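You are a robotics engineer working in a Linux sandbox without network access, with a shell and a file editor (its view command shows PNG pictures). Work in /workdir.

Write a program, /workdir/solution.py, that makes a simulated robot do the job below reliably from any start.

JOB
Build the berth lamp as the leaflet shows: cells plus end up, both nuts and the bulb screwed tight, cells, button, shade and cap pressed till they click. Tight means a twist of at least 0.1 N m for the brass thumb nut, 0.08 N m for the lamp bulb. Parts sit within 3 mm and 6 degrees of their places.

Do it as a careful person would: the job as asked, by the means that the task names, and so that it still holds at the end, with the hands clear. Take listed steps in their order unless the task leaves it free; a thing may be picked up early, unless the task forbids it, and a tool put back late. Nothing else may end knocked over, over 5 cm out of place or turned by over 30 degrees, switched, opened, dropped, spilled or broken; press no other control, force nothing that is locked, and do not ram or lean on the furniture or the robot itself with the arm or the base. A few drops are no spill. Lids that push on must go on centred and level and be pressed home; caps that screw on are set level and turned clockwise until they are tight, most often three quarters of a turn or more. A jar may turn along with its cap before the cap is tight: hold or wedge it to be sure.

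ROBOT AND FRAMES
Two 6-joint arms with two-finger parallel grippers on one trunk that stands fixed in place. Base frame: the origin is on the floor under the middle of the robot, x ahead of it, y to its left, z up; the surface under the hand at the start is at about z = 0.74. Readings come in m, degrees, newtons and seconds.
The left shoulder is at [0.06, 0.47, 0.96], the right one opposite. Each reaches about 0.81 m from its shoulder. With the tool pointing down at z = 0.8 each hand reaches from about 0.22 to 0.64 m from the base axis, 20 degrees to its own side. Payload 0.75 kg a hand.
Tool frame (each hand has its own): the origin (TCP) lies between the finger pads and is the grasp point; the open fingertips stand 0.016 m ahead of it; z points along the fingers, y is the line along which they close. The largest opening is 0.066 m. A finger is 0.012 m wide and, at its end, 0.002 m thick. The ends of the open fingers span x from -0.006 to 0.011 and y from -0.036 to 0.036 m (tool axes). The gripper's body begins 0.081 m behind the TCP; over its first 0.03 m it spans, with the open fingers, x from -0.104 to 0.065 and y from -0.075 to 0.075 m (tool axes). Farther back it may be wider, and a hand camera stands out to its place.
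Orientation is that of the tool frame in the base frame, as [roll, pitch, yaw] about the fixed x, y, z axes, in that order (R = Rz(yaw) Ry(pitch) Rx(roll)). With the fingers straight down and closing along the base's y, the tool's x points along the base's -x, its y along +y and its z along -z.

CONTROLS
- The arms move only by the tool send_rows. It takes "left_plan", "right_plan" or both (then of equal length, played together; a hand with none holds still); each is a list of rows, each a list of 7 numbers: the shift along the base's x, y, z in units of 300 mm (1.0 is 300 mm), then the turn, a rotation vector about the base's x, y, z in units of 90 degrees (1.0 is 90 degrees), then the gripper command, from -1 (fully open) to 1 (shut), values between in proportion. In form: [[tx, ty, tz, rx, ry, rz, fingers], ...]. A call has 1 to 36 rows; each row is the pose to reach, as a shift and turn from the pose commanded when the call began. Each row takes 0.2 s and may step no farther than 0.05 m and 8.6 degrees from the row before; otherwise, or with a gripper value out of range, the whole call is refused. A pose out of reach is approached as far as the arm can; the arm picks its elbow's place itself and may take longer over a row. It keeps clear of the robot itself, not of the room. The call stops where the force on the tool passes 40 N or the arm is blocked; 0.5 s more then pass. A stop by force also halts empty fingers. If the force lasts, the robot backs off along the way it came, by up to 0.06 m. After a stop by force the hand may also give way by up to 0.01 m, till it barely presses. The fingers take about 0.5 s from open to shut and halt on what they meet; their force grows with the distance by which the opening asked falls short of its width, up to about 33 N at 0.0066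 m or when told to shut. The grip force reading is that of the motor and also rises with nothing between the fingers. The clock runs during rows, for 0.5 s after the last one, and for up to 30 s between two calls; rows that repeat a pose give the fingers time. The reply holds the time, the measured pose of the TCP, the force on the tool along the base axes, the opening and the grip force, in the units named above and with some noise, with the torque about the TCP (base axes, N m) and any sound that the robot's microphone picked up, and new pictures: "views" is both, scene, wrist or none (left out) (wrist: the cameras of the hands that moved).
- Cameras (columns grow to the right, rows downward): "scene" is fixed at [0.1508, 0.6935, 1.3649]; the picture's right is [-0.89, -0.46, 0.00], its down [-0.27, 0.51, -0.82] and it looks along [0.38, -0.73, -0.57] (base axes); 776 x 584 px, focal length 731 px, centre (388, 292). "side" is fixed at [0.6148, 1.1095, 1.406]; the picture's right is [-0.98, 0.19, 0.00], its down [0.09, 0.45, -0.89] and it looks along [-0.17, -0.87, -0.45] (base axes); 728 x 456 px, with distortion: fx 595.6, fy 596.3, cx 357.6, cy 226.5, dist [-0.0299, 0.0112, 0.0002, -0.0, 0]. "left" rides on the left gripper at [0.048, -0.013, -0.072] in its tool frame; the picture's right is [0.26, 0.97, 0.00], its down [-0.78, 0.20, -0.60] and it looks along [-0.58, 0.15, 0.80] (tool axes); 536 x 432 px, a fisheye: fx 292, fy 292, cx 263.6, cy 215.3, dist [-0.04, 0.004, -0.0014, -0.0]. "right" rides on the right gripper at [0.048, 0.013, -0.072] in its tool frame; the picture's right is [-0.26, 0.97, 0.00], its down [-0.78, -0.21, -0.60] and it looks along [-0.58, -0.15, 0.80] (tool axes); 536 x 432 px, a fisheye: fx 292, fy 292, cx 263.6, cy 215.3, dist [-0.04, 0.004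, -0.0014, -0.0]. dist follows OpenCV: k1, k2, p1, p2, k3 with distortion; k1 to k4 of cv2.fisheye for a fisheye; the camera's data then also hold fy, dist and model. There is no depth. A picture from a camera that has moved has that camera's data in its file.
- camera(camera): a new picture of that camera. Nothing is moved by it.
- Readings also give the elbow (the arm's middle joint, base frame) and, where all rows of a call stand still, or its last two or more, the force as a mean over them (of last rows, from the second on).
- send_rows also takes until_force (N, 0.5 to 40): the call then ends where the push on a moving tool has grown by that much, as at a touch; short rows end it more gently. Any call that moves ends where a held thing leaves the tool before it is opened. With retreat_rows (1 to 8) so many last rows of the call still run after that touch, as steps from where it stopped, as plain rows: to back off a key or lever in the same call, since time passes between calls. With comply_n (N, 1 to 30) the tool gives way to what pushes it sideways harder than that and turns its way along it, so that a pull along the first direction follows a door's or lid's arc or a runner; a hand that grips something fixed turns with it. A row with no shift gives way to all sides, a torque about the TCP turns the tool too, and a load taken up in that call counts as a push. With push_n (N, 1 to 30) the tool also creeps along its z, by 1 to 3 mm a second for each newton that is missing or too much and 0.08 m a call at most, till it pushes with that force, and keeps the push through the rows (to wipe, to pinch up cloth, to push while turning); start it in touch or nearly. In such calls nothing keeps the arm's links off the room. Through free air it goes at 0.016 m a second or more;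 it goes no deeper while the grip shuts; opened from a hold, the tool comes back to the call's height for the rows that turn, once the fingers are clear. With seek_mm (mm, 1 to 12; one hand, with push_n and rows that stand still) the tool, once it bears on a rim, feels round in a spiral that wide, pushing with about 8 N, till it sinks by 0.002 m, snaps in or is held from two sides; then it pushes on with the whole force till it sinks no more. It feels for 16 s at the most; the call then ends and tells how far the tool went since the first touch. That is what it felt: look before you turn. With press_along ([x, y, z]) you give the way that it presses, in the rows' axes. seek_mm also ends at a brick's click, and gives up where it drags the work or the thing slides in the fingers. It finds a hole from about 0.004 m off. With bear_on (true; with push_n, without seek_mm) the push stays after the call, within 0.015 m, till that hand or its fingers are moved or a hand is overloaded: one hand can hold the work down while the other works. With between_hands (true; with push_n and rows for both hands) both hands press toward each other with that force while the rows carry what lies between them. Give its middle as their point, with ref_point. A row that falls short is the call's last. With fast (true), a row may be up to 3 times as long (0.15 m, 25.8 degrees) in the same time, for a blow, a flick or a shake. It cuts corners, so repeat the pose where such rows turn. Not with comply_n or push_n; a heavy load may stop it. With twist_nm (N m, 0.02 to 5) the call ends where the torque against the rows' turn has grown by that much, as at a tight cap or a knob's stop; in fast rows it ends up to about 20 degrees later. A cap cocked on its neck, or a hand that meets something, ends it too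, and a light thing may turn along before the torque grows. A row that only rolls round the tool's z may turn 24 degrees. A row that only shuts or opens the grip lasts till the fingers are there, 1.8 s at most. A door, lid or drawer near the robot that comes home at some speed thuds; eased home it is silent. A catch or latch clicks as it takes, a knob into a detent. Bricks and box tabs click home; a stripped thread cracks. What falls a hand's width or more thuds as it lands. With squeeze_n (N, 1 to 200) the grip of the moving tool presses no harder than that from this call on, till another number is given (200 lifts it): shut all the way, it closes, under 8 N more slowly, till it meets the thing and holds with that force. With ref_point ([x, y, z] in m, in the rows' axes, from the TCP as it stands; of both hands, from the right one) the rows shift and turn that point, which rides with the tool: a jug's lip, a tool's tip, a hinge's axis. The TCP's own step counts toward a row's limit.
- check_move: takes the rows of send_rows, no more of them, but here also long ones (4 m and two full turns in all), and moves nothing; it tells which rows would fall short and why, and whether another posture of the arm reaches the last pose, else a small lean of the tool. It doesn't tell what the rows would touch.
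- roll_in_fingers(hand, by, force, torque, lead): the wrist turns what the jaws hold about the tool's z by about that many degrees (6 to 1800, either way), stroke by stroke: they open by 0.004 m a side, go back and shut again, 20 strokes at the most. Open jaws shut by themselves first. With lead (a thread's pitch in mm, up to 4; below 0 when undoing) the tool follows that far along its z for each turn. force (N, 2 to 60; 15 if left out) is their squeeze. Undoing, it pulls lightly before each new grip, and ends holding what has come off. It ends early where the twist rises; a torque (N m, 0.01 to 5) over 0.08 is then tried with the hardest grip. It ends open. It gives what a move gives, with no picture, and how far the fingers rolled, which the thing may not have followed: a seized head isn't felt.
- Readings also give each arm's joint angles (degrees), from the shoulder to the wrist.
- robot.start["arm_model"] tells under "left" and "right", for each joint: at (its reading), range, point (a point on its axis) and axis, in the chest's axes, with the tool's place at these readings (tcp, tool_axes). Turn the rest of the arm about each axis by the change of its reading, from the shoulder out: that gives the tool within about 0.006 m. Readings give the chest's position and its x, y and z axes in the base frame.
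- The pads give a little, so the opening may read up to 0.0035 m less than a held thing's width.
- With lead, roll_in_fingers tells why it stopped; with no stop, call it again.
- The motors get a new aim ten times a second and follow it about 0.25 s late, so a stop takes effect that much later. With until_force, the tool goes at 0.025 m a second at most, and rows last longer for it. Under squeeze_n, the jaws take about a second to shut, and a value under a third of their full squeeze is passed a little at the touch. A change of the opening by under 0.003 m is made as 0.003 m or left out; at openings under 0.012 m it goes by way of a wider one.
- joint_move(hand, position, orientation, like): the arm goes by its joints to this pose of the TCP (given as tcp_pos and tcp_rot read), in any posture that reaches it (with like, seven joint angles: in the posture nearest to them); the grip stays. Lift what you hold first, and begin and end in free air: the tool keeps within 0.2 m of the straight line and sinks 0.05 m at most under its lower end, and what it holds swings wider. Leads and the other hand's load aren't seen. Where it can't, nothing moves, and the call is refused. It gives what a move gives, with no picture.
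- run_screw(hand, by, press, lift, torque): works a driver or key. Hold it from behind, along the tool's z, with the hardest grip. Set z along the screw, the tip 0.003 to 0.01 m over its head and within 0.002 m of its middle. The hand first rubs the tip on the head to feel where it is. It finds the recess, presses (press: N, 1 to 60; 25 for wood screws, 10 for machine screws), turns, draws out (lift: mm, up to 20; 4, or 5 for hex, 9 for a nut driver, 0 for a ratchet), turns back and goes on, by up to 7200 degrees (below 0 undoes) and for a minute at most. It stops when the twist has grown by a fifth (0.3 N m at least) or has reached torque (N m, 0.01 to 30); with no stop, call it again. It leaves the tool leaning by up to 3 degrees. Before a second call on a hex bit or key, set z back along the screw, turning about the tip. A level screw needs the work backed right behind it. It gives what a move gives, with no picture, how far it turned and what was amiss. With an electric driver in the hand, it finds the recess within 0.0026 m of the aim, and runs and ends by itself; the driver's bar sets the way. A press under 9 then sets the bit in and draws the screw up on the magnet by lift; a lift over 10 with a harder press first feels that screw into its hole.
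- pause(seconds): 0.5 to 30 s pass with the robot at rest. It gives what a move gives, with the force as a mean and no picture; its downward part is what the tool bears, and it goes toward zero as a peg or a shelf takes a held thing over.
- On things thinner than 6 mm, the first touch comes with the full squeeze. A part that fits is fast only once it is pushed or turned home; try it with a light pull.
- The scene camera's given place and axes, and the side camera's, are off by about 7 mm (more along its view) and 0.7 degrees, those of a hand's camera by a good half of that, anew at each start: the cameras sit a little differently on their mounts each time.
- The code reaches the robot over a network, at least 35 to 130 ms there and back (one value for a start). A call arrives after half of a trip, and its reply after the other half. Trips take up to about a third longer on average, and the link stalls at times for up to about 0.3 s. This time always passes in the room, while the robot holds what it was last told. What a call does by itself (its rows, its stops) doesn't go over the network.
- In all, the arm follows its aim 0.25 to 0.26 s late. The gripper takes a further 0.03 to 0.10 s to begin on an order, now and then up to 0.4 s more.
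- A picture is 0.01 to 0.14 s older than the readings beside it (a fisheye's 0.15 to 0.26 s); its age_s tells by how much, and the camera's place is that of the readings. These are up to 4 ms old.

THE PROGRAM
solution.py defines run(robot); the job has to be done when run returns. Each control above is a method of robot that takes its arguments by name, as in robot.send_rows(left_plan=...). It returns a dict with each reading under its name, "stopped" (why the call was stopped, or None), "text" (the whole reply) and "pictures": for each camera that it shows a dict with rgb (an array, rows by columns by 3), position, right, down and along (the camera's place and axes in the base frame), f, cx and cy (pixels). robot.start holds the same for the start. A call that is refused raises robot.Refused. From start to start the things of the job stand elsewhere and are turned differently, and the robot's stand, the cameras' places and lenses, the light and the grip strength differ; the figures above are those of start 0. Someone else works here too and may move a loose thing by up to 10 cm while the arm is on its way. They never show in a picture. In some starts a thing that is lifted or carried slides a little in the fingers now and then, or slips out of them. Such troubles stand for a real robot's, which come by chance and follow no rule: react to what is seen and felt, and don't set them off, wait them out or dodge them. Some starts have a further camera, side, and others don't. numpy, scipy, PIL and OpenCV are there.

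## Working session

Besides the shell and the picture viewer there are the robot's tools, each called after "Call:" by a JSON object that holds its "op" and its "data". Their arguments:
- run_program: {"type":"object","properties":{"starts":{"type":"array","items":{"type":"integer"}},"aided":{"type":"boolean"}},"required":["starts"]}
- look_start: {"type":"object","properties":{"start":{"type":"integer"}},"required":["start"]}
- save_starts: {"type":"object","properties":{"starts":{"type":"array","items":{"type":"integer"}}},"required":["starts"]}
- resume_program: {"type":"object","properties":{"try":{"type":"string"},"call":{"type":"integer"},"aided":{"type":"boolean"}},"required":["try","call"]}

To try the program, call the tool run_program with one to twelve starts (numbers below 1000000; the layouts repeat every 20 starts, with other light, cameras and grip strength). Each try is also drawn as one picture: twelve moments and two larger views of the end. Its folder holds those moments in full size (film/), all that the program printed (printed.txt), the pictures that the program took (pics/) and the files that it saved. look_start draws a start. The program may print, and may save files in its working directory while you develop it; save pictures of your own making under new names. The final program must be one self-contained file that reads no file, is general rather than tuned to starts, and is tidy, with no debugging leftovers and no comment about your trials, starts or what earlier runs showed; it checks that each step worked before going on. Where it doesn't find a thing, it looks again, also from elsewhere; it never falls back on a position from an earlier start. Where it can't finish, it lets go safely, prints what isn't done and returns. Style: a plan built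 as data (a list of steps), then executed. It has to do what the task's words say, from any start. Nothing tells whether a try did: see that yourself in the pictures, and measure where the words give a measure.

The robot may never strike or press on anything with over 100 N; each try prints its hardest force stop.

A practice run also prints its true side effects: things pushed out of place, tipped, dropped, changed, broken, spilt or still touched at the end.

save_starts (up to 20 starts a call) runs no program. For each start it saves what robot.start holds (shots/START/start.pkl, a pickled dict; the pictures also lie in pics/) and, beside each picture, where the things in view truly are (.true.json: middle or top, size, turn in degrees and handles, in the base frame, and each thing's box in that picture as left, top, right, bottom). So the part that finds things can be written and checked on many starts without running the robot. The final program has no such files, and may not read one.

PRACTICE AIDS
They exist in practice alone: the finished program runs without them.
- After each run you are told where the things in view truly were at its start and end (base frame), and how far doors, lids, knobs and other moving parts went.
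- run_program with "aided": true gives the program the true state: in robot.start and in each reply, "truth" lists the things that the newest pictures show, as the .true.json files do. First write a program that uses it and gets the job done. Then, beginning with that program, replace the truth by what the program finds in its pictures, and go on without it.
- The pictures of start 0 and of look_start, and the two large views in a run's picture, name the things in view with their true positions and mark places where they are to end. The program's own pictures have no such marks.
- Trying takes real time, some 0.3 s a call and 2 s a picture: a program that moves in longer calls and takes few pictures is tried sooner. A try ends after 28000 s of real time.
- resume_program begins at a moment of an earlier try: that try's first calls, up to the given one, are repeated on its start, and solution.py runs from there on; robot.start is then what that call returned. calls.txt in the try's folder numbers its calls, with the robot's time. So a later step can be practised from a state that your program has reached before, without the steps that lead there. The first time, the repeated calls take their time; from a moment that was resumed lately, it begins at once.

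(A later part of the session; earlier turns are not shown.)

```bash
cd /workdir; awk '/taken shade/{f=1} f' runs/022_start2/detail.txt | cut -c1-165 | head -70; grep "take \|stage " runs/022_start2/detail.txt
```

```text
[1157 1825s] CHECKPOINT taken shade
[1159 1830s]    look right share 0.76 board 178/234 lamp 0/0 corr [-0.07 -0.03 -0.05 -0.02  0.04  0.02] foot [327.35  20.59 739.97] -3.5
[1159 1830s]    load share 0.91 [318.] moved [-0.03 -0.02 -0.03 -0.   -0.02  0.  ] from taken [-0.72  1.01 -0.19 -0.32 -0.17  0.16]
[1161 1835s]    look right share 0.68 board 126/184 lamp 0/0 corr [-0.01  0.   -0.01 -0.    0.01  0.01] foot [327.35  20.59 739.97] -3.5
[1161 1835s]    load share 0.88 [310.] moved [ 0.04 -0.02 -0.    0.01  0.02 -0.01] from taken [-0.68  0.99 -0.19 -0.31 -0.15  0.15]
[1163 1838s]    look right share 0.88 board 51/58 lamp 1/1 corr [-0.03  0.02 -0.04 -0.    0.02  0.01] foot [327.35  20.59 739.97] -3.5
[1163 1838s]    load share 0.85 [298.] moved [ 0.07 -0.01 -0.01  0.    0.03 -0.  ] from taken [-0.62  0.98 -0.2  -0.31 -0.12  0.15]
[1165 1844s] hover believed [-0.79  1.24 27.9 ] tilt 0.3 observed [-0.41  0.83 27.83] [ 0.49 -0.03] [317. 123.  89.] [368 148  89] [(-1, 0, 91, 0, -124)]
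[1165 1844s] CHECKPOINT hover
[1166 1844s]    look right share 0.88 board 51/58 lamp 0/0 corr [-0.02  0.03 -0.   -0.   -0.    0.01] foot [327.35  20.59 739.97] -3.5
[1166 1844s]    load share 0.86 [301.] moved [-0.03 -0.   -0.01  0.   -0.01 -0.  ] from taken [-0.64  0.98 -0.21 -0.3  -0.13  0.15]
[1167 1846s]    aim True tries 1 [ 0.2  -0.04  0.   -0.3   0.13 -0.19]
[1168 1846s] aimed believed [ 0.83  2.1  29.58] tilt 0.4 observed [ 1.15  2.26 29.72] [ 0.16 -0.07] [315. 121.  91.] [368 147  92] [(1, 2, 93, 0, -124)]
[1170 1849s]       at [-1.02 -0.78 19.42] None
[1171 1849s]    look right share 0.96 board 48/50 lamp 0/0 corr [ 0.02  0.04 -0.01 -0.    0.    0.  ] foot [327.35  20.59 739.97] -3.5
[1171 1849s]    load share 0.85 [295.] moved [-0.6   0.34  0.21 -0.14 -0.31  0.07] from taken [-1.24  1.32 -0.   -0.45 -0.44  0.22]
[1172 1849s] combed 0 believed [-0.37 -0.42 19.41] tilt 0.4 observed [ 0.08 -0.34 19.34] [0.23 0.49] [312. 152.  64.] [369 178  64] [(0, 0, 82, 0, -124)]
[1174 1851s]    look right share 0.87 board 46/53 lamp 0/0 corr [-0.02  0.   -0.01 -0.01  0.    0.  ] foot [327.35  20.59 739.97] -3.5
[1174 1851s]    load share 0.87 [302.] moved [-0.13 -0.03  0.04  0.01 -0.07 -0.  ] from taken [-1.37  1.29  0.04 -0.44 -0.51  0.22]
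[1177 1855s]    aim True tries 3 [-0.16  0.01  0.   -0.15 -0.08  0.02]
[1178 1855s] aimed believed [ 0.08  0.8  25.55] tilt 0.2 observed [ 0.37  0.23 25.28] [ 0.19 -0.02] [316. 123.  93.] [371 153  93] [(0, 0, 89, 0, -124)]
[1180 1858s]       at [-0.92 -0.61 23.49] None
[1181 1860s]       at [-0.41 -0.76 23.41] None
[1182 1862s]       at [-0.21 -0.52 23.3 ] None
[1183 1864s]       at [ 0.24 -0.57 23.45] None
[1184 1866s]       at [ 0.34 -0.3  23.05] None
[1185 1869s]       at [ 0.86  0.41 22.57] None
[1186 1871s]       at [ 0.94  0.91 22.27] None
[1187 1873s]       at [-0.24  0.54 22.56] None
[1188 1875s]       at [ 0.53  0.88 22.35] None
[1189 1877s]       at [ 0.94  0.79 22.23] None
[1190 1880s]       at [ 0.84  0.74 22.32] None
[1191 1882s]       at [ 0.77  0.42 22.35] None
[1192 1884s]       at [ 0.24  0.09 22.74] None
[1193 1886s]       at [ 0.27 -0.11 22.71] None
[1194 1888s]       at [ 0.5  -0.35 22.73] None
[1195 1890s]       at [-0.13 -1.12 22.78] None
[1196 1892s]       at [ 0.48 -0.84 22.36] None
[1197 1895s]       at [ 0.15 -1.06 22.36] None
[1198 1897s]       at [-0.13 -0.55 22.14] None
[1199 1899s]       at [-0.17 -0.52 22.09] None
[1200 1899s]    look right share 0.90 board 45/50 lamp 0/0 corr [ 0.03  0.02  0.03  0.   -0.01 -0.  ] foot [327.35  20.59 739.97] -3.5
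[1200 1899s]    load share 0.82 [292.] moved [ 1.51 -0.82 -1.14  0.37  0.88 -0.18] from taken [ 0.14  0.48 -1.1  -0.07  0.37  0.04]
[1201 1899s] combed 19 believed [-1.9  -1.32 22.73] tilt 1.3 observed [-1.12 -0.82 22.31] [1.46 0.57] [313. 143.  91.] [370 173  94] [(1, 0, 86, 1, -125)]
[1203 1901s]    look right share 0.84 board 48/57 lamp 0/0 corr [-0.02  0.01 -0.02 -0.01  0.    0.  ] foot [327.35  20.59 739.97] -3.5
[1203 1901s]    load share 0.86 [306.] moved [-0.04  0.01 -0.   -0.01 -0.02  0.  ] from taken [ 0.1   0.49 -1.1  -0.09  0.36  0.05]
[1206 1905s]    aim True tries 3 [-0.13 -0.25  0.   -0.2  -0.   -0.  ]
[1207 1905s] aimed believed [ 0.29  1.12 27.29] tilt 0.3 observed [ 0.87  1.23 27.07] [ 0.09 -0.08] [308. 123.  92.] [371 148  92] [(1, 2, 90, 0, -125)]
[1209 1908s]       at [-1.31 -1.49 19.29] None
[1210 1908s]    look right share 0.94 board 48/51 lamp 0/0 corr [ 0.02  0.02  0.01  0.   -0.   -0.  ] foot [327.35  20.59 739.97] -3.5
[1210 1908s]    load share 0.86 [303.] moved [-0.51  0.21  0.21 -0.09 -0.26  0.05] from taken [-0.41  0.7  -0.89 -0.17  0.09  0.1 ]
[1211 1908s] combed 0 believed [-0.73 -1.25 19.27] tilt 0.4 observed [-0.1  -0.76 18.9 ] [0.23 0.5 ] [310. 148.  66.] [370 179  66] [(0, 0, 83, 0, -125)]
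[1213 1910s]    look right share 0.89 board 51/57 lamp 0/0 corr [ 0.04 -0.    0.07 -0.   -0.03  0.  ] foot [327.35  20.59 739.97] -3.5
[1213 1910s]    load share 0.86 [304.] moved [-0.07  0.03  0.02 -0.02 -0.04  0.01] from taken [-0.48  0.73 -0.87 -0.19  0.05  0.1 ]
[1214 1912s]    aim True tries 1 [-0.33 -0.01  0.   -0.23  0.07 -0.11]
[1215 1912s] aimed believed [ 0.03  1.2  26.84] tilt 0.2 observed [ 0.7   1.36 26.26] [0.16 0.  ] [316. 122.  92.] [371 153  92] [(1, 2, 90, 0, -125)]
[1217 1915s]       at [ 0.18  0.32 23.93] None
[1218 1917s]       at [-1.87 -2.59 20.02] None
[1219 1917s]    look right share 0.92 board 47/51 lamp 0/0 corr [ 0.01  0.03 -0.03 -0.    0.01  0.01] foot [327.35  20.59 739.97] -3.5
[1219 1917s]    load share 0.85 [294.] moved [-1.17  0.96  0.42 -0.42 -0.59  0.18] from taken [-1.65  1.69 -0.46 -0.6  -0.55  0.29]
[1220 1917s] combed 1 believed [-0.64 -1.62 19.97] tilt 0.5 observed [-0.06 -0.71 19.33] [-0.09  0.44] [312. 149.  64.] [370 180  64] [(0, 0, 83, 0, -125)]
[1221 1919s] cpu 5.2323754430000005
[1148 1810s] take shade right cost 0.8 lean 20
```

View /workdir/runs/022_start2/film.png

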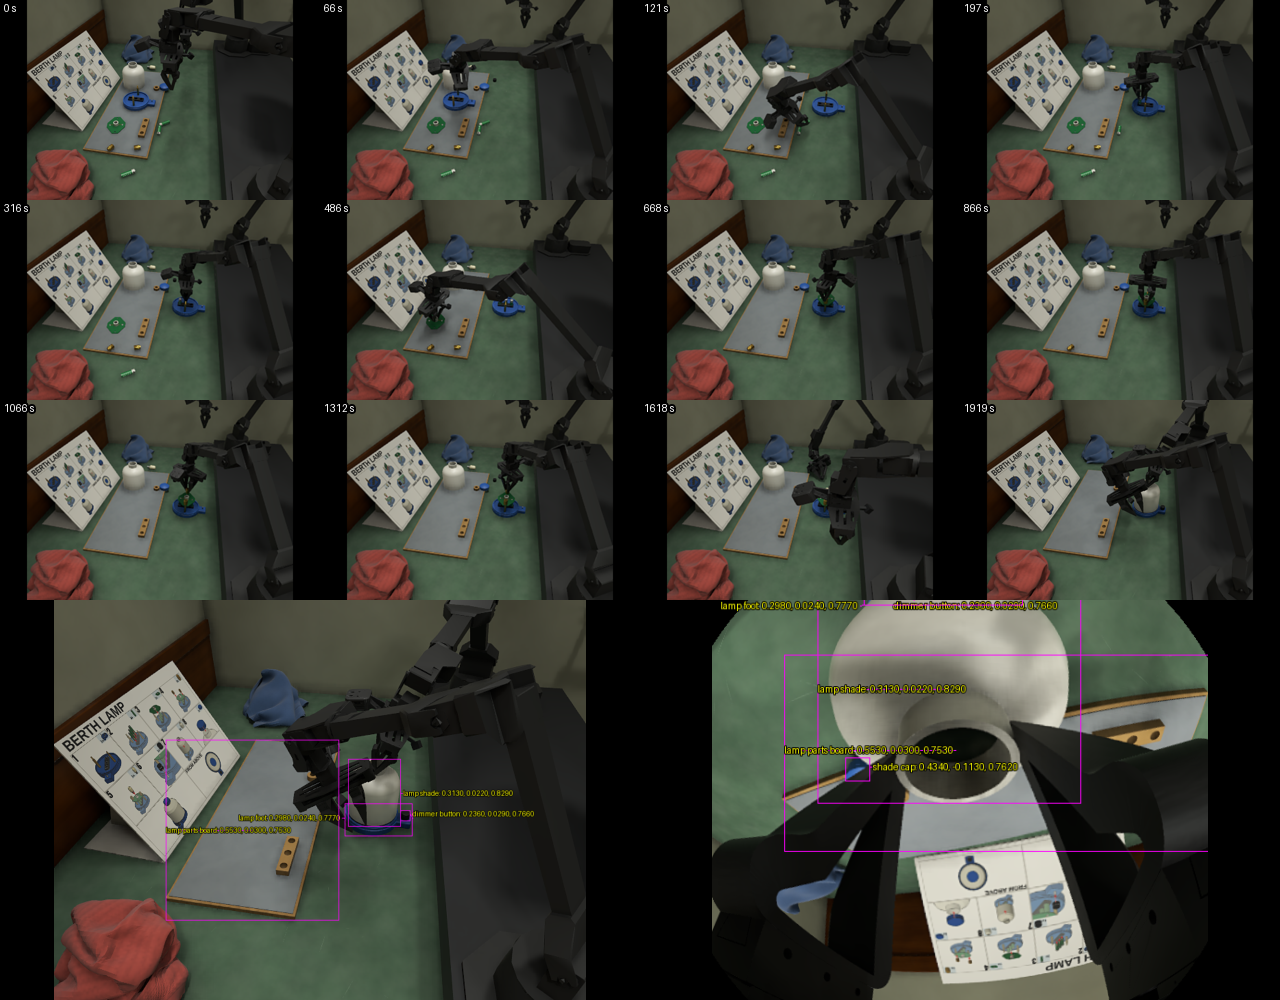

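```bash
cd /workdir; for s in 2 3 4 5 7; do grep -B14 "tighten" runs/019_start$s/detail.txt | grep "tq \|tighten" | tail -n 100 | awk '{ if ($3=="tq") printf "%s ", $4; else print substr($0,1,150)}'; done; awk '/^\[(21[3-9]|22[0-9]) /' runs/019_start4/detail.txt | cut -c1-170; awk '/inserted bulb/{f=1} f' runs/019_start2/detail.txt | grep "measured" | head -6 | cut -c1-140
```

```text
-0.02 -0.02 0.02 0.03 -0.01 0.04 0.07 -0.00 0.05 0.27 [542 868s]    tighten [0.15 0.09 0.24 0.29 0.19 0.14] gap 16.8  [(1, 40, 74, 0, 175)] [(298, 24, -2, 0)]
0.03 0.04 0.04 0.04 0.04 0.07 0.04 0.03 0.12 0.27 [859 1334s]    tighten [0.21 0.27 0.24 0.17 0.13 0.26] gap 16.5  [(0, 40, 74, 0, 176), (0, -40, 74, 0, 95)] [(299, 23, -1, 0)]
0.08 0.04 0.05 0.04 0.05 0.03 0.02 0.08 0.09 0.19 [1002 1565s]    tighten [0.34 0.5  0.4  0.41 0.47 0.39] gap 23.5  [(0, 0, 91, 0, 102)] [(299, 25, -3, 0)]
0.01 0.01 0.03 0.07 0.05 0.03 0.09 0.00 0.05 0.23 [565 954s]    tighten [0.28 0.19 0.13 0.1  0.23 0.2 ] gap 16.7  [(0, 40, 74, 0, 167)] [(323, 13, 3, 0)]
0.05 0.05 0.05 0.09 0.04 0.02 -0.00 -0.01 0.08 0.25 [528 923s]    tighten [0.13 0.15 0.25 0.26 0.19 0.14] gap 16.8  [(0, 41, 74, 0, -122)] [(320, 10, -2, 0)]
0.11 0.07 0.04 0.06 0.05 0.06 0.01 0.06 0.10 0.27 [464 760s]    tighten [0.21 0.25 0.18 0.1  0.1  0.28] gap 16.8  [(0, 41, 74, 0, -114)] [(298, 15, -2, 0)]
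0.00 0.06 -0.02 0.00 0.01 -0.01 -0.00 0.01 0.01 0.18 [625 958s]    tighten [0.27 0.23 0.11 0.07 0.27 0.28] gap 16.7  [(0, 40, 74, 0, 168)] [(330, 13, -4, 0)]
[215 405s]    look left share 0.66 board 207/315 lamp 0/0 corr [ 0.21  0.28  0.25  0.02 -0.04  0.02] foot [329.77  11.16 740.35] -0.0
[215 405s] stage cell [454.92 266.63 758.68] tilt 90 left cost 10.5 lean 0
[218 412s]    look left share 0.61 board 116/191 lamp 0/0 corr [ 0.44  0.26 -0.12 -0.02 -0.02  0.02] foot [329.77  11.16 740.35] -0.0
[218 412s]    confirm True [-0.21 -0.69 -0.03 -0.06 -0.13 -0.56]
[221 417s]    aim True tries 1 [-0.31  0.13  0.    0.08  0.18 -0.02]
[223 420s] shut on cell left tcp [456.38 268.86 771.52] F [ 2.9 -1.  -2.6] gap 0.0 {}
[223 420s]    off [ 0.1  -0.48  0.14 -0.04  0.16 -0.04]
[224 421s] FAILED the fingers missed the cell
[227 426s]    look left share 0.21 board 74/346 lamp 0/0 corr [-0.02 -0.01  0.01  0.01 -0.02  0.02] foot [329.77  11.16 740.35] -0.0
[227 426s] stage cell [455.05 297.11 758.69] tilt 90 left cost 10.0 lean 33
[946 1484s]    measured 8.8 share 0.84 axis in tool [-0.5   0.64  1.81] [(1, 0, 95, 0, 4)] [(298, 23, -2, 0)]
[970 1521s]    measured 6.5 share 0.83 axis in tool [-1.5   0.2   9.49] [(1, 0, 93, 0, 44)] [(298, 23, -2, 0)]
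[993 1554s]    measured 4.4 share 0.91 axis in tool [1.18 0.31 9.37] [(0, 0, 91, 0, 105)] [(299, 25, -3, 0)]
[1008 1571s]    measured 4.8 share 0.98 axis in tool [ 8.06 -2.3  34.04] [(0, -1, 91, 0, 102)] [(298, 25, -3, 0)]
[1143 1801s]    measured 17.8 share 0.93 axis in tool [ 1.91  1.44 48.14] [(-77, 0, 26, 0, 107)] [(299, 25, -4, 0)]
```

```bash
cd /workdir && ls src exp tools && wc src/* && cat src/h_main.py
```

```text
exp:
e10.py
e11.py
e12.py
e13.py
e14.py
e15.py
e2.py
e3.py
e4.py
e5.py
e6.py
e7.py
e8.py
e9.py

src:
a_geom.py
b_models.py
c_view.py
d_arm.py
e_bench.py
f_plan.py
g_skills.py
h_main.py
palette.py
z_dev.py

tools:
an1.py
an10.py
an11.py
an12.py
an13.py
an14.py
an2.py
an3.py
an4.py
an5.py
an6.py
an7.py
an8.py
an9.py
build.sh
bundle.py
closeups.py
crop.py
det.py
det0.py
det1.py
dev.py
ed.py
fake.py
fake_hooks.py
fits.py
fits2.py
kin0.py
lib.py
load1.py
mont.py
nut2.py
ortho.py
pal.py
pal1.py
pal2.py
pal3.py
pal4.py
qs.py
relook.py
score.sh
shape.py
t1.py
track.py
tune.py
txt.py
zoom.py
   349   1831  14160 src/a_geom.py
   104    909   6129 src/b_models.py
   279   1627  14122 src/c_view.py
   362   2225  18460 src/d_arm.py
   330   1934  17115 src/e_bench.py
   193   1283   9777 src/f_plan.py
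   208   1160  10218 src/g_skills.py
   213   1240  10841 src/h_main.py
    20    238   1817 src/palette.py
   140    723   6139 src/z_dev.py
  2198  13170 108778 total


# ---------------------------------------------------------------- building the lamp

class Step:
    """A part's place on its base, with the heights of its lower end where it enters and where it is home (mm)."""

    def __init__(self, name, kind, base, at, mouth, home, click=False, twist=0, pitch=0, slant=0):
        self.name, self.kind, self.base, self.at = name, kind, base, np.array([*at, 0]) * MM
        self.mouth, self.home, self.pitch = mouth * MM, home * MM, pitch * MM
        self.click, self.twist, self.slant = click, twist, slant


PLAN = [Step('far cell', CELL, FOOT, WELLS[0], 26.2, 8, click=True),
        Step('middle cell', CELL, FOOT, WELLS[1], 26.2, 8, click=True),
        Step('near cell', CELL, FOOT, WELLS[2], 26.2, 8, click=True),
        Step('contact plate', PLATE, FOOT, (0, 0), 72.8, 58.8, slant=25),
        Step('left nut', NUT, FOOT, POSTS[0], 72.8, 61.6, twist=0.1, pitch=0.8),
        Step('right nut', NUT, FOOT, POSTS[1], 72.8, 61.6, twist=0.1, pitch=0.8),
        Step('bulb', BULB, PLATE, (0, 0), 16.9, 5.5, twist=0.08, pitch=2.8),
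        Step('button', BUTTON, FOOT, PIN, 28, 17.5, click=True),
        Step('shade', SHADE, FOOT, (0, 0), 23.2, 18, click=True, slant=20),
        Step('cap', CAP, SHADE, (0, 0), 126, 111, click=True, slant=20)]

STROKE = 160 * DEG


class Builder(Handler):
    """Puts the parts on the lamp."""

    def site(self, step):
        """The frame along whose z the step's part goes in."""
        return self.all_of(step.base)[0].pose @ pose(step.at)

    def height(self, step, part):
        return apply(inverse(self.site(step)), part.place)[2]

    def seats(self, step):
        T = self.site(step) @ pose(step.home * EZ)
        return spun(T) if step.kind.is_round else T @ pose(rotation=about(2, np.array([0, np.pi])))

    def take(self, step):
        """Takes a part with a grip that suits its step, after standing it up or bringing it nearer if need be."""
        for _ in range(5):
            part = self.find(step.kind)
            if part.tilt < 0.5:
                cost, grip, take, arm = self.best_move(part, grips_of(step.kind, step.slant), self.seats(step))
                note('take', step.name, arm.side, 'cost %.1f' % cost, 'lean %.0f' % (lean_of(take) / DEG))
                if cost < 10:
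                    self.pick(arm, part, grip, take)
                    return arm
            self.stage(part)
        raise Failed(f'the {step.kind.name} could not be taken upright')

    def insert(self, arm, step):
        """Brings the part in hand over its place and lets it sink in as far as it goes under a light push."""
        part = arm.held
        seat = inverse(self.site(step)) @ self.plan_put(arm, self.seats(step), wound=bool(step.twist))[1]
        tool_at = lambda z: self.site(step) @ shifted(seat, (z - step.home) * EZ) @ inverse(arm.in_hand)
        self.travel(arm, tool_at(0.128 if step.kind is SHADE else step.mouth + 0.015))
        self.check_load(arm)
        arm.go(tool_at(step.mouth + 4 * MM), 0.004)
        for _ in range(4):
            for _ in range(2):
                self.check_load(arm)
                arm.take_aim(tool_at(step.mouth), arm.in_hand[:3, 3], 0.5, 1.0, 4 * MM, 6)
            for depth in np.array([1, 3, 5]) * MM:
                if self.height(step, part) > step.mouth + 1.5 * MM:
                    arm.follow([arm.lowered(arm.in_hand[:3, 3], self.site(step)[2, 3] + step.mouth - depth)], free=False)
            for _ in arm.comb(arm.in_hand[:3, 3], self.site(step)[:3, 3]):
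                note('      comb', apply(inverse(self.site(step)), part.place) / MM)
                if self.height(step, part) < step.mouth - 2.5 * MM:
                    break
            for _ in range(10):
                before = self.height(step, part)
                arm.go(tool_at(before - 5 * MM), 0.002, free=False)
                if self.height(step, part) > before - 1.2 * MM:
                    break
            self.touched()
            self.check_load(arm)
            note('   sunk', step.name, apply(inverse(self.site(step)), part.place) / MM, truth_of(step.kind.name[-3:]), true_foot())
            if self.height(step, part) < step.mouth - 3 * MM:
                return
            arm.go(tool_at(step.mouth + 4 * MM), 0.003, free=False)
        raise Failed(f'the {step.name} did not go in')

    def bear_down(self, arm, point, forces):
        """Pushes harder and harder till it clicks, and tells whether it did."""
        for force in forces:
            if 'snap' not in ''.join(arm.heard):
                arm.push(-force * EZ, point)
                show(arm, 'push %d' % force)
        arm.relax()
        self.touched()
        return 'snap' in ''.join(arm.heard)

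    def press(self, arm, step):
        """Presses the part home, with the shut fingers on its top if it takes more than the grip can give."""
        part = arm.held
        clicked = self.bear_down(arm, arm.in_hand[:3, 3], (7, 11, 15) + (20, 25, 30) * (step.kind is SHADE))
        self.let_go(arm, step)
        self.withdraw(arm, arm.gap)
        if not clicked and step.kind is not SHADE:
            touch = hand_pose(apply(part.pose, step.kind.height * EZ), azimuth(-arm.tool[:3, 0])) @ pose(-TIP)
            arm.go(shifted(touch, 0.012 * EZ))
            arm.shut()
            arm.land(shifted(touch, -MM * EZ), TIP, 0.7, 2)
            clicked = self.bear_down(arm, TIP, (10, 15, 20, 25, 30))
            arm.go(shifted(touch, 0.02 * EZ), free=False)
        if not clicked:
            raise Failed(f'the {step.name} did not click')

    def let_go(self, arm, step):
        """Opens the fingers around the part, which from now on stands on its base."""
        part = arm.held
        spin = azimuth((inverse(self.site(step)) @ part.pose)[:3, 0])
        part.pose = self.site(step) @ pose(self.height(step, part) * EZ, about(2, spin))
        part.ride_on(self.all_of(step.base)[0])
        arm.open(arm.gap + 10 * MM)
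        arm.regain_aim()
        self.touched()

    def measure(self, arm, step, part, rise=1.0):
        """Looks how high a part stands in its place, which is known to about rise (mm), and whether it shows there."""
        view, twin = self.look(arm), Part(part.kind, part.pose)
        fit = Fit([view], [twin], {twin: spread([0.25, 0.25, rise], 0.7)}, self.others(arm, part), 3.0)
        seen = fit.finely((6, 4, 3, 2), LENIENCE).share > 0.45
        if seen:
            part.pose = part.pose @ pose((self.height(step, twin) - self.height(step, part)) * EZ)
        note('   measured %.1f share %.2f' % (self.height(step, twin) / MM, fit.share), 'axis in tool', apply(inverse(arm.tool), apply(twin.pose, (part.kind.height - 0.009) * EZ)) / MM, truth_of(step.kind.name[-3:]), true_foot())
        return seen

    def regrip(self, arm, step, part, angle, offset):
        """Takes a part on its thread anew, with the wrist at an angle and the part's axis by offset off the wrist's."""
        arm.unwind(angle)
        self.measure(arm, step, part)
        point = np.array([offset, 0, TIP[2]])
        level = apply(part.pose, (step.kind.heights[0] - 2 * MM) * EZ)
        T = hand_pose(level, azimuth(-arm.tool[:3, 0])) @ pose(-point)
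        error = difference(arm.tool @ pose(point), T @ pose(point))
        if norm(error[:2]) > 0.7 * MM or abs(error[2]) > 2.5 * MM or norm(error[3:5]) > 1.5 * DEG:
            arm.land(shifted(T, -MM * EZ), point, 0.6, 1.2, 4 * MM)
        arm.shut()
        if not -4 * MM < arm.gap - step.kind.width < 2.5 * MM:
            raise Failed(f'the fingers missed the {step.name}')

    def run_down(self, arm, step, part, idle):
        """Turns a part by one long stroke, and tells whether it met its seat. idle gathers the torques on the way."""
        start, gap, seated = arm.q @ arm.roll, arm.gap, False
        for torque in arm.twist(STROKE - start, 20 * DEG, step.pitch, 1.5):
            note('      tq %.2f lag %.2f gap %.1f' % (torque, (arm.aim - arm.q) @ arm.roll / DEG, arm.gap / MM), arm.tool[:3, 3] / MM, arm.reply.get('heard') or '')
            seated = torque > np.median(idle) + 0.09 or arm.gap < gap - 0.8 * MM
            if seated:
                break
            idle.append(torque)
        arm.relax()
        if arm.held:
            self.let_go(arm, step)
        else:
            part.pose = part.pose @ pose(step.pitch * (start - arm.q @ arm.roll) / (2 * np.pi) * EZ)
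            arm.open(step.kind.width + 10 * MM)
            self.touched(1.0)
        return seated

    def tighten(self, arm, step, part):
        """Turns a seated part till the fingers slip on it, and gives the torque that is read then."""
        self.regrip(arm, step, part, 0, 2.5 * MM)
        torques = list(arm.twist(42 * DEG, 7 * DEG, step.pitch, 4))
        note('   tighten', np.array(torques), 'gap %.1f' % (arm.gap / MM), arm.reply.get('heard') or '', truth_of(step.kind.name[-3:]), true_foot())
        arm.relax()
        arm.open(step.kind.width + 10 * MM)
        self.touched(1.5)
        return np.mean(torques[-4:])

    def screw(self, arm, step, part):
        """Runs the part down stroke by stroke, and tightens it."""
        idle = [0.1]
        for _ in range(16):
            if not arm.held:
                self.regrip(arm, step, part, -STROKE, 1.0 * MM)
            if self.run_down(arm, step, part, idle):
                checkpoint(self, 'seated')
                twist = self.tighten(arm, step, part) - np.mean(idle)
                say('   twist %.3f idle %.3f +- %.3f' % (twist, np.mean(idle), np.std(idle)))
                if twist > step.twist:
                    self.withdraw(arm, arm.gap)
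                    return
        raise Failed(f'the {step.name} did not get tight')

    def mount(self, step):
        arm = self.take(step)
        checkpoint(self, 'taken ' + step.name)
        self.put_on(arm, step)

    def put_on(self, arm, step):
        part = arm.held
        arm.heard.clear()
        self.insert(arm, step)
        checkpoint(self, 'inserted ' + step.name)
        if step.click:
            self.press(arm, step)
        elif step.twist:
            self.screw(arm, step, part)
        else:
            self.let_go(arm, step)
            self.withdraw(arm, arm.gap)
        part.pose = self.site(step) @ pose(step.home * EZ) if step.kind.is_round else part.pose
        seen = self.measure(arm, step, part, 3)
        if step.kind in (PLATE, NUT):
            plate, view = self.all_of(PLATE)[0], self.look(arm)
            Fit([view], [plate], {plate: spread([0.7, 0.7, 0.3], [0.2, 0.2, 1])}, self.others(arm, plate), 3.0).finely((4, 3, 2), LENIENCE)
            note('   plate', plate.seat[:3, 3] / MM, azimuth(plate.seat[:3, 0]) / DEG)
        say(step.name, 'seen', seen, '%.1f' % (self.height(step, part) / MM), truth_of(step.kind.name[-3:])[-2:], true_foot())
```

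```bash
cd /workdir && cat src/g_skills.py
```

```text
# ---------------------------------------------------------------- handling loose parts

LAMP_PLACE = np.array([0.325, 0.01, TABLE_Z])
SPOTS = np.array([(x, y * side, TABLE_Z) for x in (0.28, 0.32, 0.36) for y in np.arange(0.15, 0.37, 0.035)
                  for side in (1, -1)])
SURVEY = [(-0.08, 0.18), (-0.08, -0.18), (-0.17, 0.05), (-0.17, -0.05), (-0.1, 0.33), (-0.1, -0.33), (0.08, 0.25),
          (0.08, -0.25), (-0.25, 0.22), (-0.25, -0.22), (0.06, 0.04), (0.06, -0.04), (-0.25, 0.42), (-0.25, -0.42)]


class Handler(Mover):
    """Finds loose parts, takes them and sets them down."""

    def arm_for(self, point):
        return self.arms[int(point[1] < 0)]

    def get_ready(self):
        self.find_board(View(self.robot.start['pictures']['scene']))
        if not self.board:
            raise Failed('the parts board was not found')
        for arm in self.arms:
            self.park(arm)
            self.find_mount(arm)
        for target in SURVEY[:4]:
            self.survey(self.board.place + [*target, 0])

    def survey(self, point):
        """Looks over the table around a point."""
        arm = self.arm_for(point)
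        self.travel(arm, self.viewpoint(arm, point, (-0.17, 0, 0.15), lowest=0.92))
        arm.open(FULL_GAP)
        self.take_stock(self.look(arm))

    def take_stock(self, view):
        self.check_known(view)
        self.find_missing(view)

    def find(self, kind):
        """A loose part of this kind, looked at closely."""
        targets = [self.board.place + [*target, 0] for target in SURVEY]
        while True:
            parts = [part for part in self.loose() if part.kind is kind]
            if parts:
                part = min(parts, key=lambda part: (part.tilt > 0.3, norm(part.place - LAMP_PLACE)))
                if self.inspect(part):
                    return part
                targets.insert(0, part.place)
            if not targets:
                raise Failed(f'no {kind.name} was found')
            self.survey(targets.pop(0))

    def inspect(self, part):
        """Looks closely at a part, a small one that lies along its axis. Tells whether it is there."""
        arm, kind = self.arm_for(part.middle), part.kind
        along = None if np.sin(part.tilt) < 0.7 else part.pose[:3, 2]
        if along is not None and kind in (CELL, BULB):
            along = np.cross(EZ, along)
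        self.travel(arm, self.viewpoint(arm, part.middle, (0, 0, 0.05 + kind.reach), along))
        arm.open(FULL_GAP)
        view = self.look(arm)
        if kind is FOOT:
            return True
        found = self.identify(kind, Evidence(view, self.others(arm, part)), view.project(part.middle), part)
        if found:
            part.move_to(found.pose)
            part.seen_from = found.seen_from
        else:
            self.parts.remove(part)
        self.take_stock(view)
        return part in self.parts

    def best_move(self, part, grips, goals, costs=0.0):
        """The cost, the grip, the tool's pose and the arm for taking a part to one of these poses."""
        arms = [arm for arm in self.arms if part.middle[1] * arm.outward > -0.12]
        return min(((*self.plan_move(arm, part, grips, goals, costs), arm) for arm in arms), key=lambda move: move[0])

    def pick(self, arm, part, grip, take):
        """Takes a part, and lifts it a little."""
        hold = inverse(part.pose) @ take
        top = apply(part.pose, part.kind.skin)[:, 2].max()
        height = max(top - apply(take, TIP)[2] + 0.012, 0.025)
        self.travel(arm, shifted(take, height * EZ))
        arm.open(grip.opening)
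        if not self.confirm(part, self.look(arm)):
            raise Failed(f'the {part.kind.name} is no longer where it was')
        arm.go(shifted(part.pose @ hold, height * EZ))
        arm.land(part.pose @ hold, TIP, 1.0, 2.0)
        arm.shut()
        show(arm, 'shut on ' + part.kind.name); note('   off', difference(arm.tool, part.pose @ hold) / U)
        if not -4 * MM < arm.gap - grip.width < 2.5 * MM:
            arm.open(grip.opening)
            raise Failed(f'the fingers missed the {part.kind.name}')
        arm.hold(part)
        arm.go(shifted(arm.tool, 0.03 * EZ), 0.006, free=False)
        self.check_load(arm)

    def check_load(self, arm):
        """Looks how the part sits in the fingers: as it was taken, unless another pose suits the picture better."""
        view = self.look(arm)
        fit, in_hand = self.fit_load(view, arm.as_taken, 0.5, 1)
        for shift, angle, enough in ((2, 6, 0.8), (5, 20, 0.6)):
            if fit.share < enough:
                wider, slid = self.fit_load(view, arm.in_hand, shift, angle)
                if wider.share > max(fit.share + 0.08, 0.45):
                    fit, in_hand, arm.as_taken = wider, slid, slid
        note('   load share %.2f' % fit.share, fit.hits, 'moved', difference(in_hand, arm.in_hand) / U, 'from taken', difference(in_hand, arm.as_taken) / U)
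        if fit.share > 0.4:
            arm.in_hand = in_hand
        arm.held.pose = arm.tool @ arm.in_hand

    def withdraw(self, arm, opening):
        arm.open(opening)
        arm.go(arm.tool @ pose(-0.012 * EZ), 0.006, free=False)
        arm.go(shifted(arm.tool, 0.025 * EZ), free=False)

    def free_spots(self, part):
        """The nearest places on the table with room around them, and a cost for each."""
        others = [other for other in self.parts if other is not part]
        gaps = np.min([np.linalg.norm((SPOTS - other.middle)[:, :2], axis=1) - other.kind.reach for other in others], 0)
        costs = 4 * np.linalg.norm(SPOTS - part.middle, axis=1) + 4 * np.abs(np.abs(SPOTS[:, 1]) - 0.22)
        costs += (np.minimum(gaps - part.kind.reach - 0.04, 0) / 0.015) ** 2
        best = np.argsort(costs)[:4]
        return SPOTS[best], costs[best]

    def resting_places(self, part):
        """Poses on the table that bring a part nearer to standing within easy reach, and a cost for each."""
        kind, goals, costs = part.kind, [], []
        for spot, cost in zip(*self.free_spots(part)):
            outward = azimuth(spot - self.arm_for(spot).chain.shoulder)
            goals += list(spun(kind.resting(np.eye(3), *spot), 12))
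            costs += [cost] * 12
            for way in (np.arange(-2, 3) * 40 * DEG if kind.tumbles and part.tilt > 1 else []):
                goals += list(spun(kind.resting(about(2, outward + way) @ about(1, np.pi / 2), *spot), 4))
                costs += [cost + 8 + abs(way)] * 4
        return np.array(goals), np.array(costs)

    def stage(self, part):
        """Stands a part on a free place within easy reach, or lays it so that the next grip can."""
        goals, costs = self.resting_places(part)
        cost, grip, take, arm = self.best_move(part, grips_of(part.kind, 175 if part.kind.tumbles else 45), goals, costs)
        note('stage', part.kind.name, part.middle / MM, 'tilt %.0f' % (part.tilt / DEG), arm.side, 'cost %.1f' % cost, 'lean %.0f' % (lean_of(take) / DEG))
        if cost > 60:
            raise Failed(f'there is no room to take the {part.kind.name}')
        self.pick(arm, part, grip, take)
        self.set_down(arm)

    def set_down(self, arm):
        part = arm.held
        cost, goal = self.plan_put(arm, *self.resting_places(part))
        self.travel(arm, shifted(goal, 0.02 * EZ) @ inverse(arm.in_hand))
        self.check_load(arm)
        arm.land(shifted(goal, -2 * MM * EZ) @ inverse(arm.in_hand), arm.in_hand[:3, 3], 3.0, 1.5, 7 * MM)
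        note('   down', cost, difference(part.pose, goal) / U)
        part.pose, part.seen_from = shifted(goal, (part.place - goal[:3, 3]) * [1, 1, 0]), np.inf
        self.withdraw(arm, arm.gap + 14 * MM)

    def in_the_way(self, part):
        """Whether a part lies near the foot's way to the lamp's place."""
        way = np.linspace(self.foot.place, LAMP_PLACE - 0.04 * EX, 20)
        return np.linalg.norm((way - part.middle)[:, :2], axis=1).min() < 0.08 + part.kind.reach

    def fetch_foot(self):
        """Draws the heavy foot by its cell holder to where both hands reach it from straight above."""
        foot = self.find(FOOT)
        for _ in range(12):
            part = next((part for part in self.loose() if part.kind.tumbles and self.in_the_way(part)), None)
            if part and self.inspect(part) and self.in_the_way(part):
                self.stage(part)

        def grasp(at):
            lean = np.interp(at[0, 3], [LAMP_PLACE[0], 0.5], [12 * DEG, 42 * DEG])
            return at @ hand_pose(22.6 * MM * EZ, 0, lean) @ pose(-TIP)

        arm = min(self.arms, key=lambda arm: strain(arm.posture(grasp(foot.pose))))
        self.travel(arm, shifted(grasp(foot.pose), 0.065 * EZ))
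        arm.open(0.031)
        for height in (0.03, 0.012):
            self.look(arm)
            arm.go(shifted(grasp(foot.pose), height * EZ))
        arm.land(grasp(foot.pose), TIP, 1.5, 2.0)
        arm.shut()
        show(arm, 'shut on foot')
        if abs(arm.gap - FOOT.width) > 3 * MM:
            arm.open(0.031)
            raise Failed('the fingers missed the lamp foot')
        pull = 3.0
        for _ in range(25):
            here = apply(arm.tool, TIP) - 22.6 * MM * EZ
            way = (LAMP_PLACE - here) * [1, 1, 0]
            foot.pose = pose(here)
            if norm(way) < 0.008 or arm.gap < FOOT.width / 2:
                break
            step = unit(way) * min(norm(way), 0.02)
            there = np.r_[(here + step)[:2], self.floor(here + step + 0.03 * EX)]
            more = arm.exerting(pull * unit(way) + 2 * EZ, TIP)
            aims = [aim + more for aim in arm.aims(arm.line(grasp(pose(there)), 0.005))[0]]
            arm.send(aims + aims[-1:])
            gained = (apply(arm.tool, TIP) - here) @ unit(way)
            pull = np.clip(pull + (norm(step) - gained) / (4 * MM), 0, 18)
            show(arm, 'drag %.1f' % pull)
        arm.follow([arm.q], free=False)
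        foot.pose, self.foot_doubt = pose(np.r_[here[:2], self.floor(here)]), sliding(5, 5)
        self.withdraw(arm, 0.031)
        arm.go(shifted(arm.tool, 0.04 * EZ))
        self.look(arm)
        if norm((foot.place - LAMP_PLACE)[:2]) > 0.02:
            raise Failed('the lamp foot did not come along')
```

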